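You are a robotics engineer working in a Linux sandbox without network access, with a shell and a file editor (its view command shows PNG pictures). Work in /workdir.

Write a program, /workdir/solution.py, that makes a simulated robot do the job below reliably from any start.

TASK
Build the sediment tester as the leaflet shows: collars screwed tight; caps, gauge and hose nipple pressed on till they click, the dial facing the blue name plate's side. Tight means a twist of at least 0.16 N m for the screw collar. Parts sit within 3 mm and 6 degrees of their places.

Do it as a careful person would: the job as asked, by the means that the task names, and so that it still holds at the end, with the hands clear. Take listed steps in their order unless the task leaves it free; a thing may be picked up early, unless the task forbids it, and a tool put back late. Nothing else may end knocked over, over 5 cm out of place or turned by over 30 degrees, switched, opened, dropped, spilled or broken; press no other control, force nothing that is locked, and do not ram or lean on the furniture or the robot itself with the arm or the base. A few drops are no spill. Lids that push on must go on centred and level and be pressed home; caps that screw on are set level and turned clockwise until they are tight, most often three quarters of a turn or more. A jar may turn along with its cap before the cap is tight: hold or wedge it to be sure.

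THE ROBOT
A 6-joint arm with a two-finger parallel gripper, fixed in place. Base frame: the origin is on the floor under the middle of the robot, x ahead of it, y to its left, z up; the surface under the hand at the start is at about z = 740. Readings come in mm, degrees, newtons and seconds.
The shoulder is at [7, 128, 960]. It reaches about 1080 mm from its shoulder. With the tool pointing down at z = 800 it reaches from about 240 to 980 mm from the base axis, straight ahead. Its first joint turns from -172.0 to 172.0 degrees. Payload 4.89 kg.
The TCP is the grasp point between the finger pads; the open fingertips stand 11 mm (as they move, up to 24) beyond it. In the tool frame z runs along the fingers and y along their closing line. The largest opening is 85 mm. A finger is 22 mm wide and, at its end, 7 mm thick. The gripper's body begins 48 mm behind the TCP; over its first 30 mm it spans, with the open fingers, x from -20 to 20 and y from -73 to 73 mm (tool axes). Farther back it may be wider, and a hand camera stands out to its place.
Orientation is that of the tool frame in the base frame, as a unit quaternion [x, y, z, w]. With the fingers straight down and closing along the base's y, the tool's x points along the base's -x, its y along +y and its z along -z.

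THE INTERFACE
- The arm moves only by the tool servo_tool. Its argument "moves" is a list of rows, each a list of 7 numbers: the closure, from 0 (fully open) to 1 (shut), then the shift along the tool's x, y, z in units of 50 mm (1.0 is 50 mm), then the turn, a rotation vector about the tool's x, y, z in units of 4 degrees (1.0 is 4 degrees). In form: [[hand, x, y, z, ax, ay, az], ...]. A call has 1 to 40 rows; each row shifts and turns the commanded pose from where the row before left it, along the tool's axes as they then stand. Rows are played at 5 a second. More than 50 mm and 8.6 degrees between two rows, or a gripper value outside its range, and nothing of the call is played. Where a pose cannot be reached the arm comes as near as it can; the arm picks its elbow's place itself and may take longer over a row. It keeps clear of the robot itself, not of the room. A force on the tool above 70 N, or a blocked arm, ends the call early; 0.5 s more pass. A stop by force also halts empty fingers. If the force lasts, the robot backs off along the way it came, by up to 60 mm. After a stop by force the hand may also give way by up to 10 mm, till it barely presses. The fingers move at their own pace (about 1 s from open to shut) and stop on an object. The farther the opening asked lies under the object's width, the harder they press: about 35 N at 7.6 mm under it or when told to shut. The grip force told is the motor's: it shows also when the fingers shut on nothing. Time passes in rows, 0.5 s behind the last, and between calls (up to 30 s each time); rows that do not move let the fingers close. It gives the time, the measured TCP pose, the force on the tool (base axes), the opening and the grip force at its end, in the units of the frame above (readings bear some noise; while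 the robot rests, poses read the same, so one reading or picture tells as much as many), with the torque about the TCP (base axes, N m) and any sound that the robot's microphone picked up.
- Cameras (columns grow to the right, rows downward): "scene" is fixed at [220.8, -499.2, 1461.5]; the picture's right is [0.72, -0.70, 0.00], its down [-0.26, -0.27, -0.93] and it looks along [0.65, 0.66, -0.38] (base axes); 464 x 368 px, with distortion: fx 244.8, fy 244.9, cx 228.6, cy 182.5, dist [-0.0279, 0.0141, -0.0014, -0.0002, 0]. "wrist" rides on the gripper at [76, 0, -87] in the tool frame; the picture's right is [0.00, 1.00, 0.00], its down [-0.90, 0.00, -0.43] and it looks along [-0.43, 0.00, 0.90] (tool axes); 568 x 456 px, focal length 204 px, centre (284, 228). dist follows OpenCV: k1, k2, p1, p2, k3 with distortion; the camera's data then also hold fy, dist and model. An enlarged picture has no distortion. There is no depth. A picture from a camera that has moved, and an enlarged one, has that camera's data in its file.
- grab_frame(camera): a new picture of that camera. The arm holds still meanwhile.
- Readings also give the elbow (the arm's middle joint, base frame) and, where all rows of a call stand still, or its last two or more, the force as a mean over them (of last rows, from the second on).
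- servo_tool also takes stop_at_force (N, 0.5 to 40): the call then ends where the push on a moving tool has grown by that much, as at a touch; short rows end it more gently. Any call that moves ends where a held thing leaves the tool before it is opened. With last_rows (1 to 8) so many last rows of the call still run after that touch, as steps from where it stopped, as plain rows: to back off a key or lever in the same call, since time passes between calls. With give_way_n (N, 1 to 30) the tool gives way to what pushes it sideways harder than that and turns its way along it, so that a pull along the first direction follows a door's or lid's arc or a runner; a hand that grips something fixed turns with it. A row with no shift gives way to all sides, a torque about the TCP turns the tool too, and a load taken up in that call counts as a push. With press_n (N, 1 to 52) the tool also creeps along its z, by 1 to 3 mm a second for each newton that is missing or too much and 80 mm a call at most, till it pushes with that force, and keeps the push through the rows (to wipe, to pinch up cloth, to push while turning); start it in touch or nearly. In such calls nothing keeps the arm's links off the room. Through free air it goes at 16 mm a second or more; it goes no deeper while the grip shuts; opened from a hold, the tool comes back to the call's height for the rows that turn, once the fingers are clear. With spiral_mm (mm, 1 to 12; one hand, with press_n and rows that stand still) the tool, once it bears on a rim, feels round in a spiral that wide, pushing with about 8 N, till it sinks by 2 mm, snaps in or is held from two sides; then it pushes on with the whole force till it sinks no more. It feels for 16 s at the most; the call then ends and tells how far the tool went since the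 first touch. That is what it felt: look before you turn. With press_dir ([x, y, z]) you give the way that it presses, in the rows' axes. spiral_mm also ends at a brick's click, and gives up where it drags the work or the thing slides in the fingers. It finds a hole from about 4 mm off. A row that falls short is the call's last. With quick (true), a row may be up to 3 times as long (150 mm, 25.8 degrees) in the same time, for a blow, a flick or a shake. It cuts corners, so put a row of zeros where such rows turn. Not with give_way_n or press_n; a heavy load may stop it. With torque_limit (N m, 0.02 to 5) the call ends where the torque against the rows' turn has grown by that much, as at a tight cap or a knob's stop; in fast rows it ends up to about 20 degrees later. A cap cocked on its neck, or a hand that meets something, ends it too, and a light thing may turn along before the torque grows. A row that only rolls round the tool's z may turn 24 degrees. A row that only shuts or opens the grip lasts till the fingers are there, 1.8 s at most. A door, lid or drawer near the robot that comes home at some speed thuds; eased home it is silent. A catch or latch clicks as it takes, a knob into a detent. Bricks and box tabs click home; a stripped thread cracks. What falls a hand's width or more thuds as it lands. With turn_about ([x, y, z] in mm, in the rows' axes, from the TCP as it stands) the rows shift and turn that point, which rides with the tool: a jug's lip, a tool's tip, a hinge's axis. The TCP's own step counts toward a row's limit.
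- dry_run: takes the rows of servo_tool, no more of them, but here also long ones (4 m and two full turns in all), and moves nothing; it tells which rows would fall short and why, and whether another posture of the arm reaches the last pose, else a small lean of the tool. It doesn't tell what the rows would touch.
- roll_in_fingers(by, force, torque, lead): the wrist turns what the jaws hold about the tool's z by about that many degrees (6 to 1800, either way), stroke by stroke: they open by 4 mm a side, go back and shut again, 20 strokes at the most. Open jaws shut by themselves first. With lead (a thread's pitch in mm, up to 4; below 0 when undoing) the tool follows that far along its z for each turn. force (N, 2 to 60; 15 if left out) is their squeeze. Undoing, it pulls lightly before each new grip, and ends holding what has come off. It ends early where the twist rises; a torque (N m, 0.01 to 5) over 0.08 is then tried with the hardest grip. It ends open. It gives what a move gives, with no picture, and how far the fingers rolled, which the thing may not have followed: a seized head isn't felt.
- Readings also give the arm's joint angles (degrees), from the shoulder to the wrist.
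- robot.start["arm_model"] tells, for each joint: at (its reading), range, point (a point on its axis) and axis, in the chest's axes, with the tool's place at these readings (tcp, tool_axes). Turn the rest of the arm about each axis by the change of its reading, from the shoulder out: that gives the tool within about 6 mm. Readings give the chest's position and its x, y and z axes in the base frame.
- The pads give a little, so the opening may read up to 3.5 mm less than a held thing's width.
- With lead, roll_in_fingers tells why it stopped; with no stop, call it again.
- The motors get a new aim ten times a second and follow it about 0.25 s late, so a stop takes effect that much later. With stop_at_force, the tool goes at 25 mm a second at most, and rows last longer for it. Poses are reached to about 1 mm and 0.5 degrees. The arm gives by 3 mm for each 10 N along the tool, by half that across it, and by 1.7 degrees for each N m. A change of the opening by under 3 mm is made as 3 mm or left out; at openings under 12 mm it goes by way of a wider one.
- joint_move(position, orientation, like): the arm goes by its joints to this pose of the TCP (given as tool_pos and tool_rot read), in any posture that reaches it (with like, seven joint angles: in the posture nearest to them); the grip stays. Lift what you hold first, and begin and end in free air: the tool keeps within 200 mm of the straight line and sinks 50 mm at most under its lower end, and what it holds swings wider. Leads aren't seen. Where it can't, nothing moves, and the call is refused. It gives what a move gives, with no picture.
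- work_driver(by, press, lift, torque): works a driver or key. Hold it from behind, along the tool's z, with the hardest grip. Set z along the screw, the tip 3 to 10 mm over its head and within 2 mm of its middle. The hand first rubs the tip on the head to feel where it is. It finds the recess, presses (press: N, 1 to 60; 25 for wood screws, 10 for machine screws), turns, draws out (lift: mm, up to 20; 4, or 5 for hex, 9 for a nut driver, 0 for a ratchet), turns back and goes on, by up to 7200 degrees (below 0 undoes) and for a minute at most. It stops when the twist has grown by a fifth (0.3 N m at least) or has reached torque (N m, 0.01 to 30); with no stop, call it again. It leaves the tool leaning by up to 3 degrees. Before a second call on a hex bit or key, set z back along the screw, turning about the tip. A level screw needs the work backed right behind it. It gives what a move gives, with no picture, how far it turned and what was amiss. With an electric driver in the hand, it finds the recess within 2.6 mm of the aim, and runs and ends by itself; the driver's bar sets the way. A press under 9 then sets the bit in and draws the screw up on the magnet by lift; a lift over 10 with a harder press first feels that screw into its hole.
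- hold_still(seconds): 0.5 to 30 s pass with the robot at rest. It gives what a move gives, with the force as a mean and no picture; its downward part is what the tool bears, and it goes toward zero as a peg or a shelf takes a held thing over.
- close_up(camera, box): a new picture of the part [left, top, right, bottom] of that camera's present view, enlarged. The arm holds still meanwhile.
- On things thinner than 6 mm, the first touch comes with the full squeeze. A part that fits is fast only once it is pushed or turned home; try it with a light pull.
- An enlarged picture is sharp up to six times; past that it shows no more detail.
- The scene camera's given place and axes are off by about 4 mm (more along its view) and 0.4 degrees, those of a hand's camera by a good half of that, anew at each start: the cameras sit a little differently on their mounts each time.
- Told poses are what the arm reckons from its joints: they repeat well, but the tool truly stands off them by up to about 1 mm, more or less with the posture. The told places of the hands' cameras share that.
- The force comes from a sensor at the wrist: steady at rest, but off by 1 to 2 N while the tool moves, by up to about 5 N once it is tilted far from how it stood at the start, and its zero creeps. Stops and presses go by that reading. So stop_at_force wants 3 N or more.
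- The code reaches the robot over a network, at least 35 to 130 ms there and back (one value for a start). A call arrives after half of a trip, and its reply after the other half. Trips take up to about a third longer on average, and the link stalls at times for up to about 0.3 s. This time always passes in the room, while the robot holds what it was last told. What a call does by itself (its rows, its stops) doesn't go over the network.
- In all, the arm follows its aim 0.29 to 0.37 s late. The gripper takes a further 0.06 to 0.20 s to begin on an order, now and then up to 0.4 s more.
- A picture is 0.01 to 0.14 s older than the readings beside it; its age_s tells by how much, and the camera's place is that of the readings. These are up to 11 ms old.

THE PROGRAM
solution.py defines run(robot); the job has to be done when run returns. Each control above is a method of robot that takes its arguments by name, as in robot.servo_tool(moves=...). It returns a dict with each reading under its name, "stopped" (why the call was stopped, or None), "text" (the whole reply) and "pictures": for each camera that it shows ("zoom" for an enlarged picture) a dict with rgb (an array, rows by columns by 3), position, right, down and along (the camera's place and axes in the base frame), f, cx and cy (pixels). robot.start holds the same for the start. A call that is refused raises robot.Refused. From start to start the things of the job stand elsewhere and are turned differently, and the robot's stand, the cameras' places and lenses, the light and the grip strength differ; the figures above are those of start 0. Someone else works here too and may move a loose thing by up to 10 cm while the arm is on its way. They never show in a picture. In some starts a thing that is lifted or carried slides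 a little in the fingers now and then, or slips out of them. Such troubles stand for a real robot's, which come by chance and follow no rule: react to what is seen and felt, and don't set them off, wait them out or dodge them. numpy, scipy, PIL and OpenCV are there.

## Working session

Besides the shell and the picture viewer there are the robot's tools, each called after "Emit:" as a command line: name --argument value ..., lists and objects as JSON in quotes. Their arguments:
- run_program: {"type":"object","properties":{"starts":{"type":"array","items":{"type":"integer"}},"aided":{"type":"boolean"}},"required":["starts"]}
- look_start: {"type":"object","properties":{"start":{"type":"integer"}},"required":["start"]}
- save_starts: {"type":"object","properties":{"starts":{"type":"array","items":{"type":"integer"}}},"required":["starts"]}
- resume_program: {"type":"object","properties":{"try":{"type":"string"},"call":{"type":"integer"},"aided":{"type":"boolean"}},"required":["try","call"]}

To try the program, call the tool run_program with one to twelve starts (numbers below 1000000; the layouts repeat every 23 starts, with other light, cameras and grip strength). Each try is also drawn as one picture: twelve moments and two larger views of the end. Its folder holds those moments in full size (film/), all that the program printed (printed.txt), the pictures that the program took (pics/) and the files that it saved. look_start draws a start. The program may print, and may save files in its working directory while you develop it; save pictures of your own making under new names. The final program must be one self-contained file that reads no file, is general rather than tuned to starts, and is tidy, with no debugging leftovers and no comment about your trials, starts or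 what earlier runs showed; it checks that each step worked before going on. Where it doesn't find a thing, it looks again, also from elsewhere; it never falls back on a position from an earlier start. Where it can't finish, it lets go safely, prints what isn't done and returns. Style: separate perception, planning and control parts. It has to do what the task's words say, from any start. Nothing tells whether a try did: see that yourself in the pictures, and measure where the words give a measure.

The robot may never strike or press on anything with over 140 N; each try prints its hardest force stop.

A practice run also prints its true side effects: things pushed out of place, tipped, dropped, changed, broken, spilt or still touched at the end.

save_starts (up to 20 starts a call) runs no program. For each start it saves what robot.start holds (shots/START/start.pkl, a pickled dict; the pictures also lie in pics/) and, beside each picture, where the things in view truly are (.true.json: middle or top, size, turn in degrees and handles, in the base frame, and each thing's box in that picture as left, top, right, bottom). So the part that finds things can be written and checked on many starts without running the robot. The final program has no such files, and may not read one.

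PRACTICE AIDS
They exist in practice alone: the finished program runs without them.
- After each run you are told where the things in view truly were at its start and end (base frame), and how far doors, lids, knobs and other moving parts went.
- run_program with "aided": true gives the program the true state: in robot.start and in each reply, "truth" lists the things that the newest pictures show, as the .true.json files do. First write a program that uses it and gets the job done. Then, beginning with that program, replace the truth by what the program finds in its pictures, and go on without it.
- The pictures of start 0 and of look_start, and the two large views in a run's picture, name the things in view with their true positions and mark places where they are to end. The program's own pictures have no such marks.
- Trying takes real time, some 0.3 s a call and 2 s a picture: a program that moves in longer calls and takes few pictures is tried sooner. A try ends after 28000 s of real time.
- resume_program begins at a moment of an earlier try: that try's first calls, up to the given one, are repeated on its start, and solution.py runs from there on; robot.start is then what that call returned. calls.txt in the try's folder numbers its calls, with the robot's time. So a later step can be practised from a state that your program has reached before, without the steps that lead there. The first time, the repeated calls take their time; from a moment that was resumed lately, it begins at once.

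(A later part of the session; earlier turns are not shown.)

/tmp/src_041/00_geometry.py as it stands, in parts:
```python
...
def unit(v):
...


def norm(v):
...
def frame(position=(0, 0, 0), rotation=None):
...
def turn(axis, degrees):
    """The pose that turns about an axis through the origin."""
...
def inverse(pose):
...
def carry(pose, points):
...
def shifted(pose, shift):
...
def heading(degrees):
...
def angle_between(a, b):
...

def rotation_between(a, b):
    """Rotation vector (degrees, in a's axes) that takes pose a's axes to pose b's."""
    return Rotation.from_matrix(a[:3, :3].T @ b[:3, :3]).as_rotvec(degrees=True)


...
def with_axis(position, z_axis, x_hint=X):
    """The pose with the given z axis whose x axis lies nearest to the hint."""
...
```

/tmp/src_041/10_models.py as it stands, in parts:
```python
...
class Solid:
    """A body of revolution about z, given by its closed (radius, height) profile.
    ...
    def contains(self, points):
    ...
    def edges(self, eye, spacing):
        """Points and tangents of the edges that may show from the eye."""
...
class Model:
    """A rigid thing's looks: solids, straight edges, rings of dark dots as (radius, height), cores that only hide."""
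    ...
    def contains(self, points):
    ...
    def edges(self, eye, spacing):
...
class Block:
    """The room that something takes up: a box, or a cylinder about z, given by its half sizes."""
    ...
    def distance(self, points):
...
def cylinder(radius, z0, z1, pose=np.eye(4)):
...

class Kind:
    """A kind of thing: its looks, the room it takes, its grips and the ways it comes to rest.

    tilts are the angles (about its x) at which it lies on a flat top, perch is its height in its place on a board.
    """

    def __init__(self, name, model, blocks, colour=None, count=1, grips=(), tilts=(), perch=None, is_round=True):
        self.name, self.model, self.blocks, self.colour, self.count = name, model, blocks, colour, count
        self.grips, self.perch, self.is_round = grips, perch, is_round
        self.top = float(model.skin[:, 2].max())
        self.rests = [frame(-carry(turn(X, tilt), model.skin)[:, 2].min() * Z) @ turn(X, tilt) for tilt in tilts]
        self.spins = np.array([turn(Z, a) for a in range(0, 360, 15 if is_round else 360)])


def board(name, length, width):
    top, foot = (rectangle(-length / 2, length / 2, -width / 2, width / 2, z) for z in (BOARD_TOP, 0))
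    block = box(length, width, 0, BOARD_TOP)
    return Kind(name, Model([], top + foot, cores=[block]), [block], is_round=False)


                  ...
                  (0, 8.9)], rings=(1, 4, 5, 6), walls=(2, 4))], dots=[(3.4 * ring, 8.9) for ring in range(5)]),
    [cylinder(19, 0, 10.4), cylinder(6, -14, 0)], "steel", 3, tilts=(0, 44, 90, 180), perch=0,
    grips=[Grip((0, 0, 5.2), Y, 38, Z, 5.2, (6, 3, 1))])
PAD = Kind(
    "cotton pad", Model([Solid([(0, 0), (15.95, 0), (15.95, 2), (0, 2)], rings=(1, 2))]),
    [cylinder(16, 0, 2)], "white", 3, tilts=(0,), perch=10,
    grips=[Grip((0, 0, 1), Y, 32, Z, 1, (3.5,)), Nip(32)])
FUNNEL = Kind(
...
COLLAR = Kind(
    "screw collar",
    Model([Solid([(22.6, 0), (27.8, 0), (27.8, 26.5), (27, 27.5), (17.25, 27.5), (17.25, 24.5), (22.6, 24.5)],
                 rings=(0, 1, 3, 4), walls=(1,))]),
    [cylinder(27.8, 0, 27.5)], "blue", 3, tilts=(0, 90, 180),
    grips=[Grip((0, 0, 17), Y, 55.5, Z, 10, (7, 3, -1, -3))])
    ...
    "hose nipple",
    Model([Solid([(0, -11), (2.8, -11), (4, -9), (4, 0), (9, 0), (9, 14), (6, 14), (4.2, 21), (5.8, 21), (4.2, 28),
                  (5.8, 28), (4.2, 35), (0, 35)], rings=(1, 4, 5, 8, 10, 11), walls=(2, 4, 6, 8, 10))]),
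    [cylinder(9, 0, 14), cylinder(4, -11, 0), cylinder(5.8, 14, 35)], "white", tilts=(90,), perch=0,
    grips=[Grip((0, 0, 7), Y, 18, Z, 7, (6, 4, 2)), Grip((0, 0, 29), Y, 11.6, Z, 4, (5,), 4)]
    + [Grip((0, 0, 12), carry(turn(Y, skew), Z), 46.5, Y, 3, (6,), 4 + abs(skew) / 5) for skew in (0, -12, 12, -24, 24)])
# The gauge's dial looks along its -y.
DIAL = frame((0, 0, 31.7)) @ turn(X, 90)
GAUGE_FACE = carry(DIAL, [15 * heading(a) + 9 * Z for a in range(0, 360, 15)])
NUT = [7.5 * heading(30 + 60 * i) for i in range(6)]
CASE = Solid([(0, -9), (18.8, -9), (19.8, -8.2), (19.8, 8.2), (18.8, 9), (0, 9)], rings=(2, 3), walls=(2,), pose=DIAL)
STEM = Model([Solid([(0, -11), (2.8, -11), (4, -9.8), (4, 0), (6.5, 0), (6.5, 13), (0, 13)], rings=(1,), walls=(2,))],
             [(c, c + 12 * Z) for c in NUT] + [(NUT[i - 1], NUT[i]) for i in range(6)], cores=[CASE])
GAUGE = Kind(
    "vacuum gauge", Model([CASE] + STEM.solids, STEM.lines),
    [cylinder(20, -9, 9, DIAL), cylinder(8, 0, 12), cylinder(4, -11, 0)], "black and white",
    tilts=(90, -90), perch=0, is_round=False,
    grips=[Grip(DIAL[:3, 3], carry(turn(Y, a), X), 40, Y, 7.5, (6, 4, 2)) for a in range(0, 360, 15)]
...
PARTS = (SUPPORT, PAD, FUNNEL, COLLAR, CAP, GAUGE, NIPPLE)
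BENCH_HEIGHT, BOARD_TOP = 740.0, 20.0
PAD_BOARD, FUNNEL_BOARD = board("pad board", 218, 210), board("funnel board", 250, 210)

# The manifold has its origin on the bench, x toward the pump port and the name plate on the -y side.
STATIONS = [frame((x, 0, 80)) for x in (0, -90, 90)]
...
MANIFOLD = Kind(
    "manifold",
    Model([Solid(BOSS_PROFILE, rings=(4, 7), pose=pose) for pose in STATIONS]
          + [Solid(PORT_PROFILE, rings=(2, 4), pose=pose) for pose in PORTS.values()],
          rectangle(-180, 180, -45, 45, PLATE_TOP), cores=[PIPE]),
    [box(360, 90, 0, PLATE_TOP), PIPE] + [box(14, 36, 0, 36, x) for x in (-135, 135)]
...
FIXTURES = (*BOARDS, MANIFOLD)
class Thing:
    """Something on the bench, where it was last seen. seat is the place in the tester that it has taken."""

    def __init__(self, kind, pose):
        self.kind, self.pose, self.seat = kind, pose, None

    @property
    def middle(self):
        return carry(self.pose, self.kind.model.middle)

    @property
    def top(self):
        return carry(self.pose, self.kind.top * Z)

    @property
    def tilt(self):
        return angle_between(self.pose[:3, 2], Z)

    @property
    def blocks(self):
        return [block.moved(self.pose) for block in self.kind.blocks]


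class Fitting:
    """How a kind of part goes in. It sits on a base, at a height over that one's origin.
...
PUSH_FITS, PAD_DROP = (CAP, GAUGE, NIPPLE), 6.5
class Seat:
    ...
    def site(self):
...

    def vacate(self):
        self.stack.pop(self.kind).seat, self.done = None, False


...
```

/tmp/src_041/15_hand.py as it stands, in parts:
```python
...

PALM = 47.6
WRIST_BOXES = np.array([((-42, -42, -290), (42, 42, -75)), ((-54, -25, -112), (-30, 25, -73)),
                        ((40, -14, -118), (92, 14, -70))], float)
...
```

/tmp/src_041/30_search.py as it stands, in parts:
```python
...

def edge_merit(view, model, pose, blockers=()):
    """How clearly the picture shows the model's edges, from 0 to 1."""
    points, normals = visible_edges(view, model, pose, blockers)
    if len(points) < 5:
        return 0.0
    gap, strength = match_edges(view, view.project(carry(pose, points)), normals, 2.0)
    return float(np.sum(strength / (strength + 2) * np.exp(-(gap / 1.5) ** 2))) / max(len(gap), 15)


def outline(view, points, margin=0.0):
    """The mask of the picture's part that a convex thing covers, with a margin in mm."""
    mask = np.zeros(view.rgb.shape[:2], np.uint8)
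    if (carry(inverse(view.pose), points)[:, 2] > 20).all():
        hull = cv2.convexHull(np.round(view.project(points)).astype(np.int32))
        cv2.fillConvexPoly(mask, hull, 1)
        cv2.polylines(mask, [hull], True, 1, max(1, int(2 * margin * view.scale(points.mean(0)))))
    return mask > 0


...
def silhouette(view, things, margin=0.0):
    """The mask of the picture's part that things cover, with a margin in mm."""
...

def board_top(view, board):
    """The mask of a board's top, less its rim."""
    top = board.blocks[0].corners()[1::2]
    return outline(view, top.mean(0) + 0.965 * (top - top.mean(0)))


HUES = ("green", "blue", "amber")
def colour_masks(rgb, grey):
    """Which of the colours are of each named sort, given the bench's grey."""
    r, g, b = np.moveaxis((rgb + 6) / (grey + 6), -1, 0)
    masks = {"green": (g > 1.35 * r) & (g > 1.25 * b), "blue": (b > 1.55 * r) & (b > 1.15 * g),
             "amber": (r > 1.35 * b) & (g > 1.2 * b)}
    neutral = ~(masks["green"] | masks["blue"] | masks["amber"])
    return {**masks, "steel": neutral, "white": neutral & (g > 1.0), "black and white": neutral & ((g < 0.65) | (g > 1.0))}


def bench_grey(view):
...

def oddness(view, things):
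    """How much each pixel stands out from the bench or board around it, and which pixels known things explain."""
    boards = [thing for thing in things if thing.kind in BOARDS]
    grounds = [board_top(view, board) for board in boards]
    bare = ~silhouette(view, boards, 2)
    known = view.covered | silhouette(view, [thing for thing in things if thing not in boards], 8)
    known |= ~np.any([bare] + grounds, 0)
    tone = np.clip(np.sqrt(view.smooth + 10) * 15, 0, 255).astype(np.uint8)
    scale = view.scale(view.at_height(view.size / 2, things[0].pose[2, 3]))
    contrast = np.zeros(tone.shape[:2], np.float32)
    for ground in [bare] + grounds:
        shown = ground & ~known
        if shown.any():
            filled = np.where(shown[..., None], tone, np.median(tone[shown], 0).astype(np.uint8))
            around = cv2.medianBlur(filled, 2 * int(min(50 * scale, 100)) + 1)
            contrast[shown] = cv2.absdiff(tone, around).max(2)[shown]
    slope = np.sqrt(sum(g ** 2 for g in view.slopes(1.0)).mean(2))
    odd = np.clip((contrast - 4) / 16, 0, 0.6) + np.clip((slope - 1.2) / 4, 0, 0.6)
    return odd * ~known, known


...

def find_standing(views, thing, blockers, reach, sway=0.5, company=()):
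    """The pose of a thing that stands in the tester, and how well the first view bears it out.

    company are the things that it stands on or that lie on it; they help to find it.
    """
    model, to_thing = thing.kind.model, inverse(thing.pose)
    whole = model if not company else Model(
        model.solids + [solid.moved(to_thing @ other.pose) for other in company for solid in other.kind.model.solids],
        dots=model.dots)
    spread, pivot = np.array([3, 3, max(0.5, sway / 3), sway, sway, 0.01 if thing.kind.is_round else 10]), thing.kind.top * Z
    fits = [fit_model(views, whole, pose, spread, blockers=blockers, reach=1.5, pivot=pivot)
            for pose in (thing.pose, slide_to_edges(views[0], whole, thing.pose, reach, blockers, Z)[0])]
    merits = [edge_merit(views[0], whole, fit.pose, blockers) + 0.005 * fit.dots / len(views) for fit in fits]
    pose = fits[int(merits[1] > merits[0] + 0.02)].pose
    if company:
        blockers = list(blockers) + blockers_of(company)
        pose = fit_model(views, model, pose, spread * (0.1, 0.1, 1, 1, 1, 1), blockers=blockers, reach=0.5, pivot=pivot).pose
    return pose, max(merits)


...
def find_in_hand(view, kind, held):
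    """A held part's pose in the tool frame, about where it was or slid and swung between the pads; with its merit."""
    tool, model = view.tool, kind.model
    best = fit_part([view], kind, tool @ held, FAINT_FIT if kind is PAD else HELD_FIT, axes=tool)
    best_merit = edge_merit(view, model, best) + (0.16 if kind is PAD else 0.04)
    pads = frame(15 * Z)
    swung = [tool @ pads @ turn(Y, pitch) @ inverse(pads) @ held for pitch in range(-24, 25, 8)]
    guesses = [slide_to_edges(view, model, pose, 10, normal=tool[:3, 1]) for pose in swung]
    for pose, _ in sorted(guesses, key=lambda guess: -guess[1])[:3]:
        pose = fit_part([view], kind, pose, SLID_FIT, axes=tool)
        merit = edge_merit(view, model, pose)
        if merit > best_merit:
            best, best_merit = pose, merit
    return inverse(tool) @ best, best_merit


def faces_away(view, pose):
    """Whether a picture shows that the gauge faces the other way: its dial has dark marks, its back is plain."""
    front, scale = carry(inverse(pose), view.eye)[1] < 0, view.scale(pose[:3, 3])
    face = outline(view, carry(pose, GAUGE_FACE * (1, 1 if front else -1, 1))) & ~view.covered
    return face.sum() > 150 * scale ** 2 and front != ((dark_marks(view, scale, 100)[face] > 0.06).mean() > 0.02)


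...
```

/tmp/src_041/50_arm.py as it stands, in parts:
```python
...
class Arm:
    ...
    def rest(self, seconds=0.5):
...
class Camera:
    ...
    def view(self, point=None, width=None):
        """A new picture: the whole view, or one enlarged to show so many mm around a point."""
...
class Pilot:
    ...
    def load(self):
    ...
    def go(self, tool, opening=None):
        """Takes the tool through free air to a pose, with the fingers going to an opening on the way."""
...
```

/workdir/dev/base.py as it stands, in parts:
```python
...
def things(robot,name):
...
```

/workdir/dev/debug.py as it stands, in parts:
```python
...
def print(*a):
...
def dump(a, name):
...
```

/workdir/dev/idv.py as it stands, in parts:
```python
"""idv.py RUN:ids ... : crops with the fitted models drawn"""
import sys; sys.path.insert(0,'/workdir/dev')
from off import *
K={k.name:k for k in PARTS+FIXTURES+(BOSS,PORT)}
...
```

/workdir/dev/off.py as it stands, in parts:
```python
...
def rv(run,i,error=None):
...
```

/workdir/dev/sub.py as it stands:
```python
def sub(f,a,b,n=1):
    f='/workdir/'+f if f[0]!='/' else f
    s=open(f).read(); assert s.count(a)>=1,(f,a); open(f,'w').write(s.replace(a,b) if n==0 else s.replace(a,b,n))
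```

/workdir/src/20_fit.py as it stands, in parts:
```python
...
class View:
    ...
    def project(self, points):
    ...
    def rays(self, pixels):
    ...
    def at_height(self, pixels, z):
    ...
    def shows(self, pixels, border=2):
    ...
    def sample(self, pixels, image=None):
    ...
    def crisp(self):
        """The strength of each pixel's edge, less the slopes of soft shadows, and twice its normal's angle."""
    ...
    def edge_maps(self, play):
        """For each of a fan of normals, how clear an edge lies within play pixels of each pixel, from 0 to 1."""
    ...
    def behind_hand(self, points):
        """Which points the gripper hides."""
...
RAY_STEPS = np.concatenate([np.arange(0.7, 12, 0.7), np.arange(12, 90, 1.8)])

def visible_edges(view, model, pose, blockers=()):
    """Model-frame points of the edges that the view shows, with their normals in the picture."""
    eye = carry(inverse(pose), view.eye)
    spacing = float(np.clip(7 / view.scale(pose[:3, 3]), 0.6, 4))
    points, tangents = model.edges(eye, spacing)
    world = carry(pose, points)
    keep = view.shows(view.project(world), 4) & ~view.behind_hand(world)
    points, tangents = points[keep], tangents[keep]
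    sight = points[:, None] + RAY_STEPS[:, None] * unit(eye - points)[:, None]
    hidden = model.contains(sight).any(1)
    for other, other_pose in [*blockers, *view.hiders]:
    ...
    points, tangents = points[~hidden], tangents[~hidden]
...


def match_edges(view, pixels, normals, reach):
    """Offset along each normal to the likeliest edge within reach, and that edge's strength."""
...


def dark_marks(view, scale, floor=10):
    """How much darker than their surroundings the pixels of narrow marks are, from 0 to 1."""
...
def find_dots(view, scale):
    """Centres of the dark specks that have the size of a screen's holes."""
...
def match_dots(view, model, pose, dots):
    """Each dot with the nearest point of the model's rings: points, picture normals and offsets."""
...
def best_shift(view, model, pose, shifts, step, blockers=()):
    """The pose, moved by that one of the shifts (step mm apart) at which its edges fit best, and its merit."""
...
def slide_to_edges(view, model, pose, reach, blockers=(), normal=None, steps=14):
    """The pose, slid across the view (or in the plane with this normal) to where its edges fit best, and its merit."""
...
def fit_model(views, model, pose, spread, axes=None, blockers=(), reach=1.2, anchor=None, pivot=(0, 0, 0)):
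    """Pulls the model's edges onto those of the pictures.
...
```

```bash
cd /workdir && cat > /tmp/e.py <<'E'
import sys; sys.path.insert(0,'/workdir/dev')
from sub import sub
def between(f,a,b,new):
    s=open('/workdir/'+f).read(); i=s.index(a); j=s.index(b,i) if b else len(s); open('/workdir/'+f,'w').write(s[:i]+new+s[j:])
M='src/10_models.py'
between(M,'class Kind:','def board(','''class Face:
    """A round, flat face of a part that is either plain or has dark marks on it; the pose's z points out of it."""

    def __init__(self, pose, radius, marked):
        grid = np.mgrid[-radius:radius:1.1, -radius:radius:1.1, 0:1].reshape(3, -1).T
        self.points, self.normal, self.marked = carry(pose, grid[np.linalg.norm(grid, axis=1) < radius]), pose[:3, 2], marked


class Kind:
    """A kind of thing: its looks, the room it takes, its grips and the ways it comes to rest.

    tilts are the angles (about its x) at which it lies on a flat top, perch is its height in its place on a board.
    """

    def __init__(self, name, model, blocks, colour=None, count=1, grips=(), tilts=(), perch=None, faces=(), is_round=True):
        self.name, self.model, self.blocks, self.colour, self.count = name, model, blocks, colour, count
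        self.grips, self.perch, self.faces, self.is_round = grips, perch, faces, is_round
        self.top = float(model.skin[:, 2].max())
        self.rests = [self.set_down(turn(X, tilt)) for tilt in tilts]
        self.spins = np.array([turn(Z, a) for a in range(0, 360, 15 if is_round else 360)])

    def set_down(self, pose):
        """The pose, raised or lowered till the thing's lowest point is at height 0."""
        return shifted(pose, -carry(pose, self.model.skin)[:, 2].min() * Z)


''')
sub(M,'''"steel", 3, tilts=(0, 44, 90, 180), perch=0,
''','''"grey", 3, tilts=(0, 44, 90, 180), perch=0,
    faces=[Face(frame(8.9 * Z), 13, True)],
''')
sub(M,'''tilts=(0,), perch=10,
''','''tilts=(0,), perch=10, faces=[Face(frame(2 * Z), 13, False)],
''')
sub(M,'''[(0, -11), (2.8, -11), (4, -9), (4, 0), (9, 0), (9, 14), (6, 14), (4.2, 21), (5.8, 21), (4.2, 28),
                  (5.8, 28), (4.2, 35), (0, 35)]''','''[(0, -10.4), (2.6, -10.4), (4, -8.9), (4, 0), (9, 0), (9, 13.9), (5.6, 13.9), (4, 20.9), (5.6, 20.9),
                  (4, 27.9), (5.6, 27.9), (4, 34.8), (0, 34.8)]''')
sub(M,'cylinder(5.8, 14, 35)','cylinder(5.6, 14, 35)')
sub(M,'Y, 11.6, Z, 4','Y, 11.2, Z, 4'); sub(M,'Z), 46.5, Y','Z), 45.5, Y')
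sub(M,'''GAUGE_FACE = carry(DIAL, [15 * heading(a) + 9 * Z for a in range(0, 360, 15)])
''','')
sub(M,'''GAUGE = Kind(''','''GAUGE_BODY = Model([CASE])
GAUGE = Kind(''')
sub(M,'''"black and white",
    tilts=(90, -90), perch=0, is_round=False,''','''"grey", tilts=(90, -90), is_round=False,
    faces=[Face(DIAL @ frame(9 * Z), 15, True), Face(DIAL @ turn(X, 180) @ frame(9 * Z), 15, False)],''')
sub(M,'''tilts=(90,), perch=0,''','''tilts=(90,),''')
sub(M,'''board("funnel board", 250, 210)
''','''board("funnel board", 250, 210)
PEDESTAL = Kind("pedestal", Model([Solid([(0, -10), (9, -10), (9, 0), (0, 0)])]), [cylinder(9, -10, 0)])
''')
sub(M,'''    """Something on the bench, where it was last seen. seat is the place in the tester that it has taken."""

    def __init__(self, kind, pose):
        self.kind, self.pose, self.seat = kind, pose, None
''','''    """Something on the bench, where it was last seen. seat is the place in the tester that it has taken.

    A propped part does not lie in one of its kind's rests; a trusted one has been found twice at the same place.
    """

    def __init__(self, kind, pose, propped=False):
        self.kind, self.pose, self.seat = kind, pose, None
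        self.propped, self.trusted = propped, False
''')
sub(M,'''    def vacate(self):
        self.stack.pop(self.kind).seat, self.done = None, False
''','''    @property
    def release(self):
        """The pose in which the part is let go."""
        return shifted(self.pose, PAD_DROP * (self.kind is PAD) * Z)

    @property
    def is_ready(self):
        return self.part is None and self.fitting.base in self.stack

    def holds(self, thing):
        """Whether a part sits in this seat well enough to be fastened there."""
        return (thing.kind is self.kind and norm(thing.pose[:2, 3] - self.site.pose[:2, 3]) < 3 and thing.tilt < 6
                and abs(thing.pose[2, 3] - self.pose[2, 3]) < 4 + 4 * (self.kind is COLLAR)
                and (self.kind.is_round or angle_between(thing.pose[:3, 0], self.pose[:3, 0]) < 32))

    def vacate(self):
        self.stack.pop(self.kind).seat, self.done = None, False
''')
sub('src/15_hand.py','PALM = 47.6\n','PALM, EYE = 47.6, np.array([76.0, 0.0, -87.0])\n')

F='src/20_fit.py'
between(F,'def visible_edges','def match_edges','''def in_sight(view, model, pose, points, blockers):
    """Which of a model's points the view shows, past the hand, the model itself and other (model, pose) pairs."""
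    world = carry(pose, points)
    shown = view.shows(view.project(world), 4) & ~view.behind_hand(world)
    sight = points[shown, None] + RAY_STEPS[:, None] * unit(carry(inverse(pose), view.eye) - points[shown])[:, None]
    hidden = model.contains(sight).any(1)
    for other, other_pose in [*blockers, *view.hiders]:
        hidden |= other.contains(carry(inverse(other_pose) @ pose, sight)).any(1)
    shown[shown] = ~hidden
    return shown


def visible_edges(view, model, pose, blockers=()):
    """Model-frame points of the edges that the view shows, with their normals in the picture."""
    spacing = float(np.clip(7 / view.scale(pose[:3, 3]), 0.6, 4))
    points, tangents = model.edges(carry(inverse(pose), view.eye), spacing)
    shown = in_sight(view, model, pose, points, blockers)
    points, tangents = points[shown], tangents[shown]
    along = unit(view.project(carry(pose, points + 0.1 * tangents)) - view.project(carry(pose, points)))
    return points, along[:, ::-1] * [-1, 1]


''')

S='src/30_search.py'
between(S,'def edge_merit','def outline','''def edge_support(view, model, pose, blockers=()):
    """The pixels and normals of a model's edges in a picture, and how clearly each shows there, from 0 to 1."""
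    points, normals = visible_edges(view, model, pose, blockers)
    pixels = view.project(carry(pose, points))
    if len(points) < 5:
        return pixels, normals, np.zeros(len(points))
    gap, strength = match_edges(view, pixels, normals, 2.0)
    return pixels, normals, strength / (strength + 2) * np.exp(-(gap / 1.5) ** 2)


def edge_merit(view, model, pose, blockers=()):
    """How clearly the picture shows the model's edges, from 0 to 1."""
    support = edge_support(view, model, pose, blockers)[2]
    return float(support.sum()) / max(len(support), 15)


''')
between(S,'def board_top','HUES =','')
sub(S,'''    return {**masks, "steel": neutral, "white": neutral & (g > 1.0), "black and white": neutral & ((g < 0.65) | (g > 1.0))}''',
 '''    return {**masks, "grey": neutral, "white": neutral & (g > 0.9)}''')
between(S,'def oddness','def find_standing','''def changes(view, before, motion, height):
    """The mask of what differs from an earlier picture of things that have since made this motion, as the camera has."""
    grid = np.stack(np.meshgrid(*(np.arange(n) for n in view.size)), -1)
    then = np.sqrt(before.sample(before.project(carry(inverse(motion), view.at_height(grid, height)))) + 10)
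    now, play = np.sqrt(view.smooth + 10), np.ones((3, 3), np.uint8)
    then *= np.median(now / then)
    beyond = np.maximum(now - cv2.dilate(then, play), cv2.erode(then, play) - now).max(2)
    mask = cv2.morphologyEx((beyond > 0.5).astype(np.uint8), cv2.MORPH_OPEN, play)
    return cv2.dilate(mask, play, iterations=3) > 0


def explained(view, things, changed=False):
    """The mask of the pixels that show the hand or known things other than boards; the manifold where it is unchanged."""
    manifolds = [thing for thing in things if thing.kind is MANIFOLD]
    parts = [thing for thing in things if thing.kind not in FIXTURES]
    return view.covered | silhouette(view, parts, 4) | (silhouette(view, manifolds, 3) & np.logical_not(changed))


def peaks_of(heap, scale, least):
    """Pixels where an image has its tops, a part's width apart at least; with the heights of these."""
    tops = np.argwhere((heap == cv2.dilate(heap, np.ones((int(30 * scale),) * 2, np.uint8))) & (heap > least))
    return [(top[::-1].astype(float), float(heap[tuple(top)])) for top in tops]


def find_spots(view, scene, changed=False):
    """Where in an overview an unknown part may lie: a patch of a part's hue, or edges of all directions close together.

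    Returns (merit, pixel, hue or None) for each spot.
    """
    unknown, spots = ~explained(view, scene.things, changed), []
    scale = view.scale(view.at_height(view.size / 2, scene.bench))
    masks = colour_masks(view.smooth, scene.grey)
    for hue in HUES:
        mask = cv2.morphologyEx((masks[hue] & unknown).astype(np.uint8), cv2.MORPH_CLOSE, np.ones((int(8 * scale),) * 2, np.uint8))
        _, labels, stats, _ = cv2.connectedComponentsWithStats(mask)
        small = (labels > 0) & (stats[labels, cv2.CC_STAT_AREA] < 7000 * scale ** 2)
        solid = cv2.morphologyEx(small.astype(np.float32), cv2.MORPH_CLOSE, np.ones((int(20 * scale),) * 2, np.uint8))
        spots += [(height, pixel, hue) for pixel, height in peaks_of(cv2.GaussianBlur(solid, (0, 0), 13 * scale), scale, 0.15)]
    heap = np.min([cv2.GaussianBlur(edges * unknown, (0, 0), 13 * scale) for edges in view.edge_maps(0)], 0)
    ring = np.array([r * heading(a) for r in (44, 52) for a in range(0, 360, 10)])
    for pixel, height in peaks_of(heap, scale, 0.004):
        around = view.sample(view.project(view.at_height(pixel, scene.bench + 12) + ring), heap)
        spots.append((height - 1.5 * np.median(around), pixel, None))
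    return [spot for spot in spots if spot[0] > 0.003]


def find_bare_bench(view, scene):
    """Points of the bench that have nothing around them."""
    scale = view.scale(view.at_height(view.size / 2, scene.bench))
    plain = (view.crisp[0] < 2.5) & (np.abs(view.smooth / bench_grey(view) - 1).max(2) < 0.22)
    plain &= ~view.covered & ~silhouette(view, scene.things, 4)
    room = cv2.distanceTransform(np.pad(plain, 1).astype(np.uint8), cv2.DIST_L2, 3)[1:-1, 1:-1]
    stride = int(25 * scale)
    return view.at_height(np.argwhere(room[::stride, ::stride] > 55 * scale)[:, ::-1] * stride, scene.bench)


def on_ray(kind, pose, ray):
    """The pose, shifted sideways till the part's middle lies on a ray (eye, direction)."""
    middle = carry(pose, kind.model.middle)
    return shifted(pose, ray_at(ray, middle[2]) - middle)


def resting_poses(kind, scene, ray):
    """Groups of poses in which a part may rest near a ray: one for each rest on each top, and one for each seat."""
    def yaws(pose):
        return [turn(Z, yaw) for yaw in range(0, 360, 360 if kind.is_round and abs(pose[2, 2]) > 0.999 else 15)]

    groups = []
    for height, top in scene.tops(ray, scene.of(*FIXTURES), plates_only=True):
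        rests = kind.rests + ([frame(kind.perch * Z)] if top is PAD_BOARD and kind.perch is not None else [])
        groups += [[on_ray(kind, frame(height * Z) @ yaw @ rest, ray) for yaw in yaws(rest)] for rest in rests]
    for seat in scene.ready_seats(kind):
        if norm(ray_at(ray, seat.pose[2, 3]) - seat.pose[:3, 3]) < 45:
            groups.append([seat.pose @ yaw for yaw in yaws(seat.pose)])
    return groups


def propped_poses(kind, scene, ray):
    """For each level near a ray, the poses of a part that leans there in any direction."""
    ups = np.linspace(1, 0, 70) if kind is PAD else np.linspace(1, -1, 140)
    axes = [with_axis((0, 0, 0), np.sqrt(1 - up ** 2) * heading(137.5 * i) + up * Z) for i, up in enumerate(ups)]
    poses, levels = [kind.set_down(axis @ DIAL.T * (1, 1, 1, 0) + np.diag((0, 0, 0, 1)) if kind is GAUGE else axis) for axis in axes], []
    for height in sorted(height for height, _ in scene.tops(ray, scene.things)):
        if not levels or height > levels[-1] + 25:
            levels.append(height)
    return [[on_ray(kind, shifted(pose, (level + 4) * Z), ray) for pose in poses] for level in levels]


def freedom(thing):
    """How far a fit may move a part that lies so."""
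    if thing.propped:
        return np.array([6, 6, 3, 12, 12, 12])
    tilt = 0.3 if abs(thing.pose[2, 2]) > 0.999 else 2.0
    return np.array([8, 8, 0.5, tilt, tilt, 0.01 if thing.kind.is_round and tilt < 1 else 15])


def blockers_of(things):
    return [(thing.kind.model, thing.pose) for thing in things]


def stem_shows(view, pose, blockers):
    heights = visible_edges(view, STEM, pose, blockers)[0][:, 2]
    return (heights < -7).any() and ((heights > -3) & (heights < -0.1)).any()


def fit_part(views, kind, pose, spread, blockers=(), axes=None, swing=10):
    """A part's pose from a good guess. A gauge's round body leaves open where its stem points, so that is tried out."""
    if kind is not GAUGE:
        return fit_model(views, kind.model, pose, spread, axes, blockers, reach=3, pivot=kind.model.middle).pose
    pose = fit_model(views, GAUGE_BODY, pose, spread, axes, blockers, reach=3, pivot=DIAL[:3, 3]).pose
    if swing < 180 and not any(stem_shows(view, pose, blockers) for view in views):
        return pose
    swung = [pose @ DIAL @ turn(Z, angle) @ inverse(DIAL) for angle in range(-swing, swing + 1, 2)]
    pose = max(swung, key=lambda guess: sum(edge_merit(view, STEM, guess) for view in views))
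    return fit_model(views, kind.model, pose, spread, axes, blockers, pivot=DIAL[:3, 3]).pose


def refit(view, thing, neighbours, reach, spread, swing=10):
    """The pose of a loose part that has been found to within reach."""
    blockers = blockers_of(neighbours)
    pose = slide_to_edges(view, thing.kind.model, thing.pose, reach, blockers, Z, steps=9)[0]
    return fit_part([view], thing.kind, pose, spread, blockers, swing=swing)


''')
sub(S,'''axis @ DIAL.T * (1, 1, 1, 0) + np.diag((0, 0, 0, 1)) if kind is GAUGE else axis''','''axis @ inverse(DIAL) if kind is GAUGE else axis''')
sub(S,'''blockers=blockers, reach=1.5, pivot=pivot)''','''blockers=blockers, reach=1 + sway, pivot=pivot)''')
sub(S,"(0.16 if kind is PAD else 0.04)","(0.16 if kind is PAD else 0.06)")
between(S,'def faces_away',None,'''def shows_wrong_face(view, thing, blockers=()):
    """Whether a picture has marks where a part should be plain, or none where it should have some."""
    model, eye = thing.kind.model, carry(inverse(thing.pose), view.eye)
    for face in thing.kind.faces:
        if unit(eye - face.points[0]) @ face.normal > 0.35:
            points = face.points[in_sight(view, model, thing.pose, face.points, blockers)]
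            if len(points) > 120:
                marks = view.sample(view.project(carry(thing.pose, points)), dark_marks(view, view.scale(thing.middle), 100))
                return ((marks > 0.06).mean() > 0.02) != face.marked
    return False


def has_room(thing, neighbours, bench):
    """Whether a part can lie there among its neighbours: not in one of them, nor in mid-air if it is propped."""
    skin = thing.kind.model.skin
    skin = carry(thing.pose, skin[skin[:, 2] > -0.1] if thing.tilt < 12 else skin)
    gap = min([skin[:, 2].min() - bench] + [block.distance(skin).min() for other in neighbours for block in other.blocks])
    twins = [other for other in neighbours if other.kind in PARTS and not other.seat and norm(other.middle - thing.middle) < 13]
    return gap > -4 and (gap < 3.5 or not thing.propped) and not twins


def closedness(view, thing, blockers):
    """How clearly a part's edges show in the directions, and on the sides, where they show least."""
    pixels, normals, support = edge_support(view, thing.kind.model, thing.pose, blockers)
    directions, sides = (np.array([heading(a)[:2] for a in angles]).T for angles in (range(0, 180, 30), range(0, 360, 45)))
    facing, lying = (normals @ directions) ** 8, np.maximum(unit(pixels - view.project(thing.middle)) @ sides, 0) ** 6
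    by_direction = support @ facing / (facing.sum(0) + 0.5)
    by_side = (support @ lying + 0.15) / (lying.sum(0) + 0.5)
    return float(np.sqrt(by_direction.min() * np.sort(by_side)[:3].mean()))


def likeness(view, thing, neighbours, grey):
    """How well a picture bears out a part: by its colour, its faces, its edges, its dots and the lack of edges round it."""
    model, blockers, scale = thing.kind.model, blockers_of(neighbours), view.scale(thing.middle)
    skin = model.skin[::1 + len(model.skin) // 400]
    skin = carry(thing.pose, skin[in_sight(view, model, thing.pose, skin, blockers)])
    if len(skin) < 25 or colour_masks(view.sample(view.project(skin)), grey)[thing.kind.colour].mean() < 0.4:
        return 0.0
    if shows_wrong_face(view, thing, blockers):
        return 0.0
    around = silhouette(view, [thing], 10) & ~silhouette(view, [thing], 3) & ~explained(view, neighbours)
    merit = closedness(view, thing, blockers) - 0.5 * (view.crisp[0][around] > 3).sum() / max(around.sum(), 100)
    if len(model.dots):
        merit += 0.004 * (np.abs(match_dots(view, model, thing.pose, find_dots(view, scale))[2]) < 0.4 * scale).sum()
    return max(merit, 0.0)


def identify(view, ray, kinds, scene, propped=False):
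    """The few parts, at rest or else propped, that best explain a picture near a ray; as (merit, thing), best first."""
    finds = []
    for kind in kinds:
        guesses = []
        for poses in (propped_poses if propped else resting_poses)(kind, scene, ray):
            slid = [slide_to_edges(view, kind.model, pose, 20 if kind.colour in HUES else 27, normal=Z) for pose in poses]
            guesses += sorted(slid, key=lambda guess: -guess[1])[:(6 if propped else 1 if kind is GAUGE else 3)]
        for pose, merit in guesses:
            if merit > max(0.75 * max(guess[1] for guess in guesses), 0.2):
                thing = Thing(kind, pose, propped)
                neighbours = scene.near(thing.middle)
                thing.pose = refit(view, thing, neighbours, 3.5, freedom(thing), swing=180)
                if propped or has_room(thing, neighbours, scene.bench):
                    finds.append((likeness(view, thing, neighbours, scene.grey) * (1.15 if scene.is_perched(thing) else 1), thing))
    best = []
    for merit, thing in sorted(finds, key=lambda find: -find[0]):
        if merit > 0.1 and not any(thing.kind is other.kind and norm(thing.middle - other.middle) < 3
                                   and angle_between(thing.pose[:3, 2], other.pose[:3, 2]) < 8 for _, other in best):
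            best.append((merit, thing))
    return best[:4]


def cross_check(things, first, second, scene):
    """Fits guesses from a first picture to a second one too. Returns those that can be, as (merit, thing)."""
    finds = []
    for guess in things:
        kind, thing = guess.kind, Thing(guess.kind, guess.pose, guess.propped)
        if thing.propped:
            depths = np.arange(-36.0, 37.0)[:, None] * unit(thing.middle - first.eye)
            thing.pose = best_shift(second, kind.model, thing.pose, depths, 2.0)[0]
        neighbours = scene.near(thing.middle)
        thing.pose = fit_part([first, second], kind, thing.pose, freedom(thing), blockers_of(neighbours), swing=180)
        if kind is PAD and thing.tilt > 90:
            thing.pose = thing.pose @ frame(kind.top * Z) @ turn(X, 180)
        if has_room(thing, neighbours, scene.bench):
            merit = np.sqrt(np.prod([likeness(view, thing, neighbours, scene.grey) for view in (first, second)]))
            finds.append((merit * (0.88 if thing.propped else 1), thing))
    return finds


class Scene:
    """What is known of the bench: its height and colour, points where it is bare, the things on it and the seats."""

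    def __init__(self):
        self.bench, self.grey, self.bare = BENCH_HEIGHT, None, np.zeros((0, 3))
        self.things, self.seats = [], []

    def add(self, thing):
        """Notes a part, with the pedestal under it if it is a pad in its place on the board."""
        self.things.append(thing)
        if thing.kind is PAD and self.is_perched(thing) and all(norm(p.top - thing.middle) > 25 for p in self.of(PEDESTAL)):
            self.things.append(Thing(PEDESTAL, thing.pose))

    def is_perched(self, thing):
        perch = thing.kind.perch
        return perch is not None and thing.tilt < 3 and abs(thing.pose[2, 3] - self.bench - BOARD_TOP - perch) < 2.5

    def move_fixture(self, fixture, pose):
        """Notes that a board or the manifold has been moved, with all that is on it."""
        pose = pose if pose[:3, 0] @ fixture.pose[:3, 0] > 0 else pose @ turn(Z, 180)
        change, plate = pose @ inverse(fixture.pose), fixture.blocks[0]
        riders = {thing for thing in self.things + [seat.site for seat in self.seats]
                  if plate.distance(np.array([*thing.middle[:2], plate.pose[2, 3]])) < 0}
        for thing in riders:
            thing.pose = change @ thing.pose

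    def note_seated(self):
        """Gives each seat that is ready the loose part that sits in it."""
        for thing in self.loose(*PARTS):
            for seat in self.ready_seats(thing.kind):
                if seat.holds(thing):
                    thing.seat, seat.stack[thing.kind] = seat, thing

    @property
    def open_seats(self):
        return [seat for seat in self.seats if not seat.done]

    def ready_seats(self, *kinds):
        return [seat for seat in self.seats if seat.kind in kinds and seat.is_ready]

    def of(self, *kinds):
        return [thing for thing in self.things if thing.kind in kinds]

    def loose(self, *kinds):
        return [thing for thing in self.of(*kinds) if thing.seat is None]

    def missing(self, kinds=PARTS, besides=()):
        return [kind for kind in kinds if sum(thing.kind is kind for thing in [*self.things, *besides]) < kind.count]

    def near(self, point, without=()):
        """The things that may hide, or show beside, something at a point."""
        return [thing for thing in self.things
                if thing not in without and min(block.distance(point) for block in thing.blocks) < 70]

    def tops(self, ray, things, plates_only=False):
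        """The bench and the level tops of things that a part on a ray may lie on, as (height, kind)."""
        tops, covered = [], False
        for thing in things:
            for block in thing.blocks[:1 if plates_only else None]:
                if abs(block.pose[2, 2]) > 0.99:
                    middle, height = block.pose[2, 3], block.pose[2, 3] + block.half[-1]
                    tall = Block(block.pose, [*block.half[:-1], 1000], block.is_round)
                    tops += [(height, thing.kind)] * bool(tall.distance(ray_at(ray, height + 10)) < 12)
                    covered |= thing.kind in FIXTURES and middle < self.bench + 12 and tall.distance(ray_at(ray, middle)) < -20
        return tops + [(self.bench, None)] * (not covered or not tops)
''')
sub('src/00_geometry.py','def rotation_between','''def ray_at(ray, height):
    """The point at a height of a ray that is given as (eye, direction)."""
    eye, way = ray
    return eye + way * (height - eye[2]) / way[2]


def rotation_between''')
E
python3 /tmp/e.py; cat > dev/bench_id.py <<'E'
import sys,time; sys.path.insert(0,'/workdir/dev')
from idv import *
from multiprocessing import Pool
cv2.setNumThreads(1)
def scene_of(o):
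    d=pickle.load(open('/workdir/runs/%s/s00.pkl'%o['run'],'rb')); s=Scene(); s.bench=d['bench']; s.grey=o['r']['grey']
    near=o['r']['near']
    for n,p in near: s.add(Thing(K[n],p))
    s.things+=[Thing(K[n],p) for n,p,_ in d['things'] if K[n] in FIXTURES and n not in [x[0] for x in near]]
    return s
def work(o):
    v=rv(o['run'],o['i']); r=o['r']; t0=time.time()
    F=identify(v,r['ray'],[K[k] for k in r['kinds']],scene_of(o))
    m,t=F[0] if F else (0,None)
    T=[Thing(K[n],p) for n,p in o['all']]
    right=t is not None and any(x.kind is t.kind and norm(x.middle-t.middle)<5 and angle_between(x.pose[:3,2],t.pose[:3,2])<12 for x in T)
    return o['run'][-1],o['i'],o['true'] and o['true'][0][-6:],t and '%s t%.0f z%.0f'%(t.kind.name[-6:],t.tilt,t.middle[2]),round(m,2),right,time.time()-t0,np.abs(v.error[:3,3]).max()>0
if __name__=='__main__':
    B=pickle.load(open('/workdir/bench/rays.pkl','rb'))
    with Pool(2) as p: R=p.map(work,B,4)
    pickle.dump(R,open('/workdir/bench/id.pkl','wb'))
    print('time',sum(r[6] for r in R)/len(R))
    P=sorted([r for r in R if r[5]],key=lambda r:r[4]); print('right',len(P),[r[:2]+r[3:5] for r in P[:14]], np.percentile([r[4] for r in P],[10,25,50,75]))
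    print('missed',[r[:5]+r[7:] for r in R if r[2] and not r[5]])
    print('false',[r[:2]+r[3:5] for r in sorted([r for r in R if not r[2] and not r[5]],key=lambda r:-r[4])[:14]])
E
export OMP_NUM_THREADS=1 OPENBLAS_NUM_THREADS=1; time timeout 570 python3 dev/bench_id.py | sed 's/np.float64//g; s/np.//g'
```

```text
time 1.9299118806703173
right 125 [('3', 48, 'nipple t91 z749', (0.4)), ('2', 20, 'upport t44 z752', (0.41)), ('8', 123, ' gauge t90 z749', (0.41)), ('5', 99, 'upport t44 z752', (0.42)), ('5', 115, 'upport t44 z752', (0.42)), ('2', 30, 'upport t45 z752', (0.43)), ('7', 47, ' gauge t89 z749', (0.43)), ('8', 139, ' gauge t90 z749', (0.43)), ('5', 23, 'nipple t90 z749', (0.45)), ('5', 27, 'nipple t90 z749', (0.45)), ('5', 49, 'nipple t90 z749', (0.45)), ('5', 50, ' gauge t91 z749', (0.45)), ('8', 77, ' gauge t90 z749', (0.45)), ('8', 81, ' gauge t90 z749', (0.45))] [0.45 0.52 0.74 0.94]
missed []
false [('5', 101, 'upport t0 z758', (0.27)), ('5', 88, 'on pad t0 z741', (0.24)), ('5', 136, ' gauge t87 z769', (0.23)), ('4', 39, ' gauge t89 z748', (0.22)), ('5', 141, 'upport t90 z759', (0.22)), ('2', 43, 'upport t43 z772', (0.2)), ('1', 26, 'upport t45 z752', (0.19)), ('5', 64, 'upport t90 z759', (0.19)), ('5', 62, ' gauge t89 z769', (0.18)), ('7', 38, 'nipple t90 z749', (0.18)), ('8', 67, 'upport t0 z758', (0.18)), ('5', 116, 'upport t44 z760', (0.17)), ('8', 137, 'upport t90 z759', (0.17)), ('5', 72, 'upport t91 z779', (0.16))]
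real	5m14.268s
user	10m16.791s
sys	0m4.557s
```

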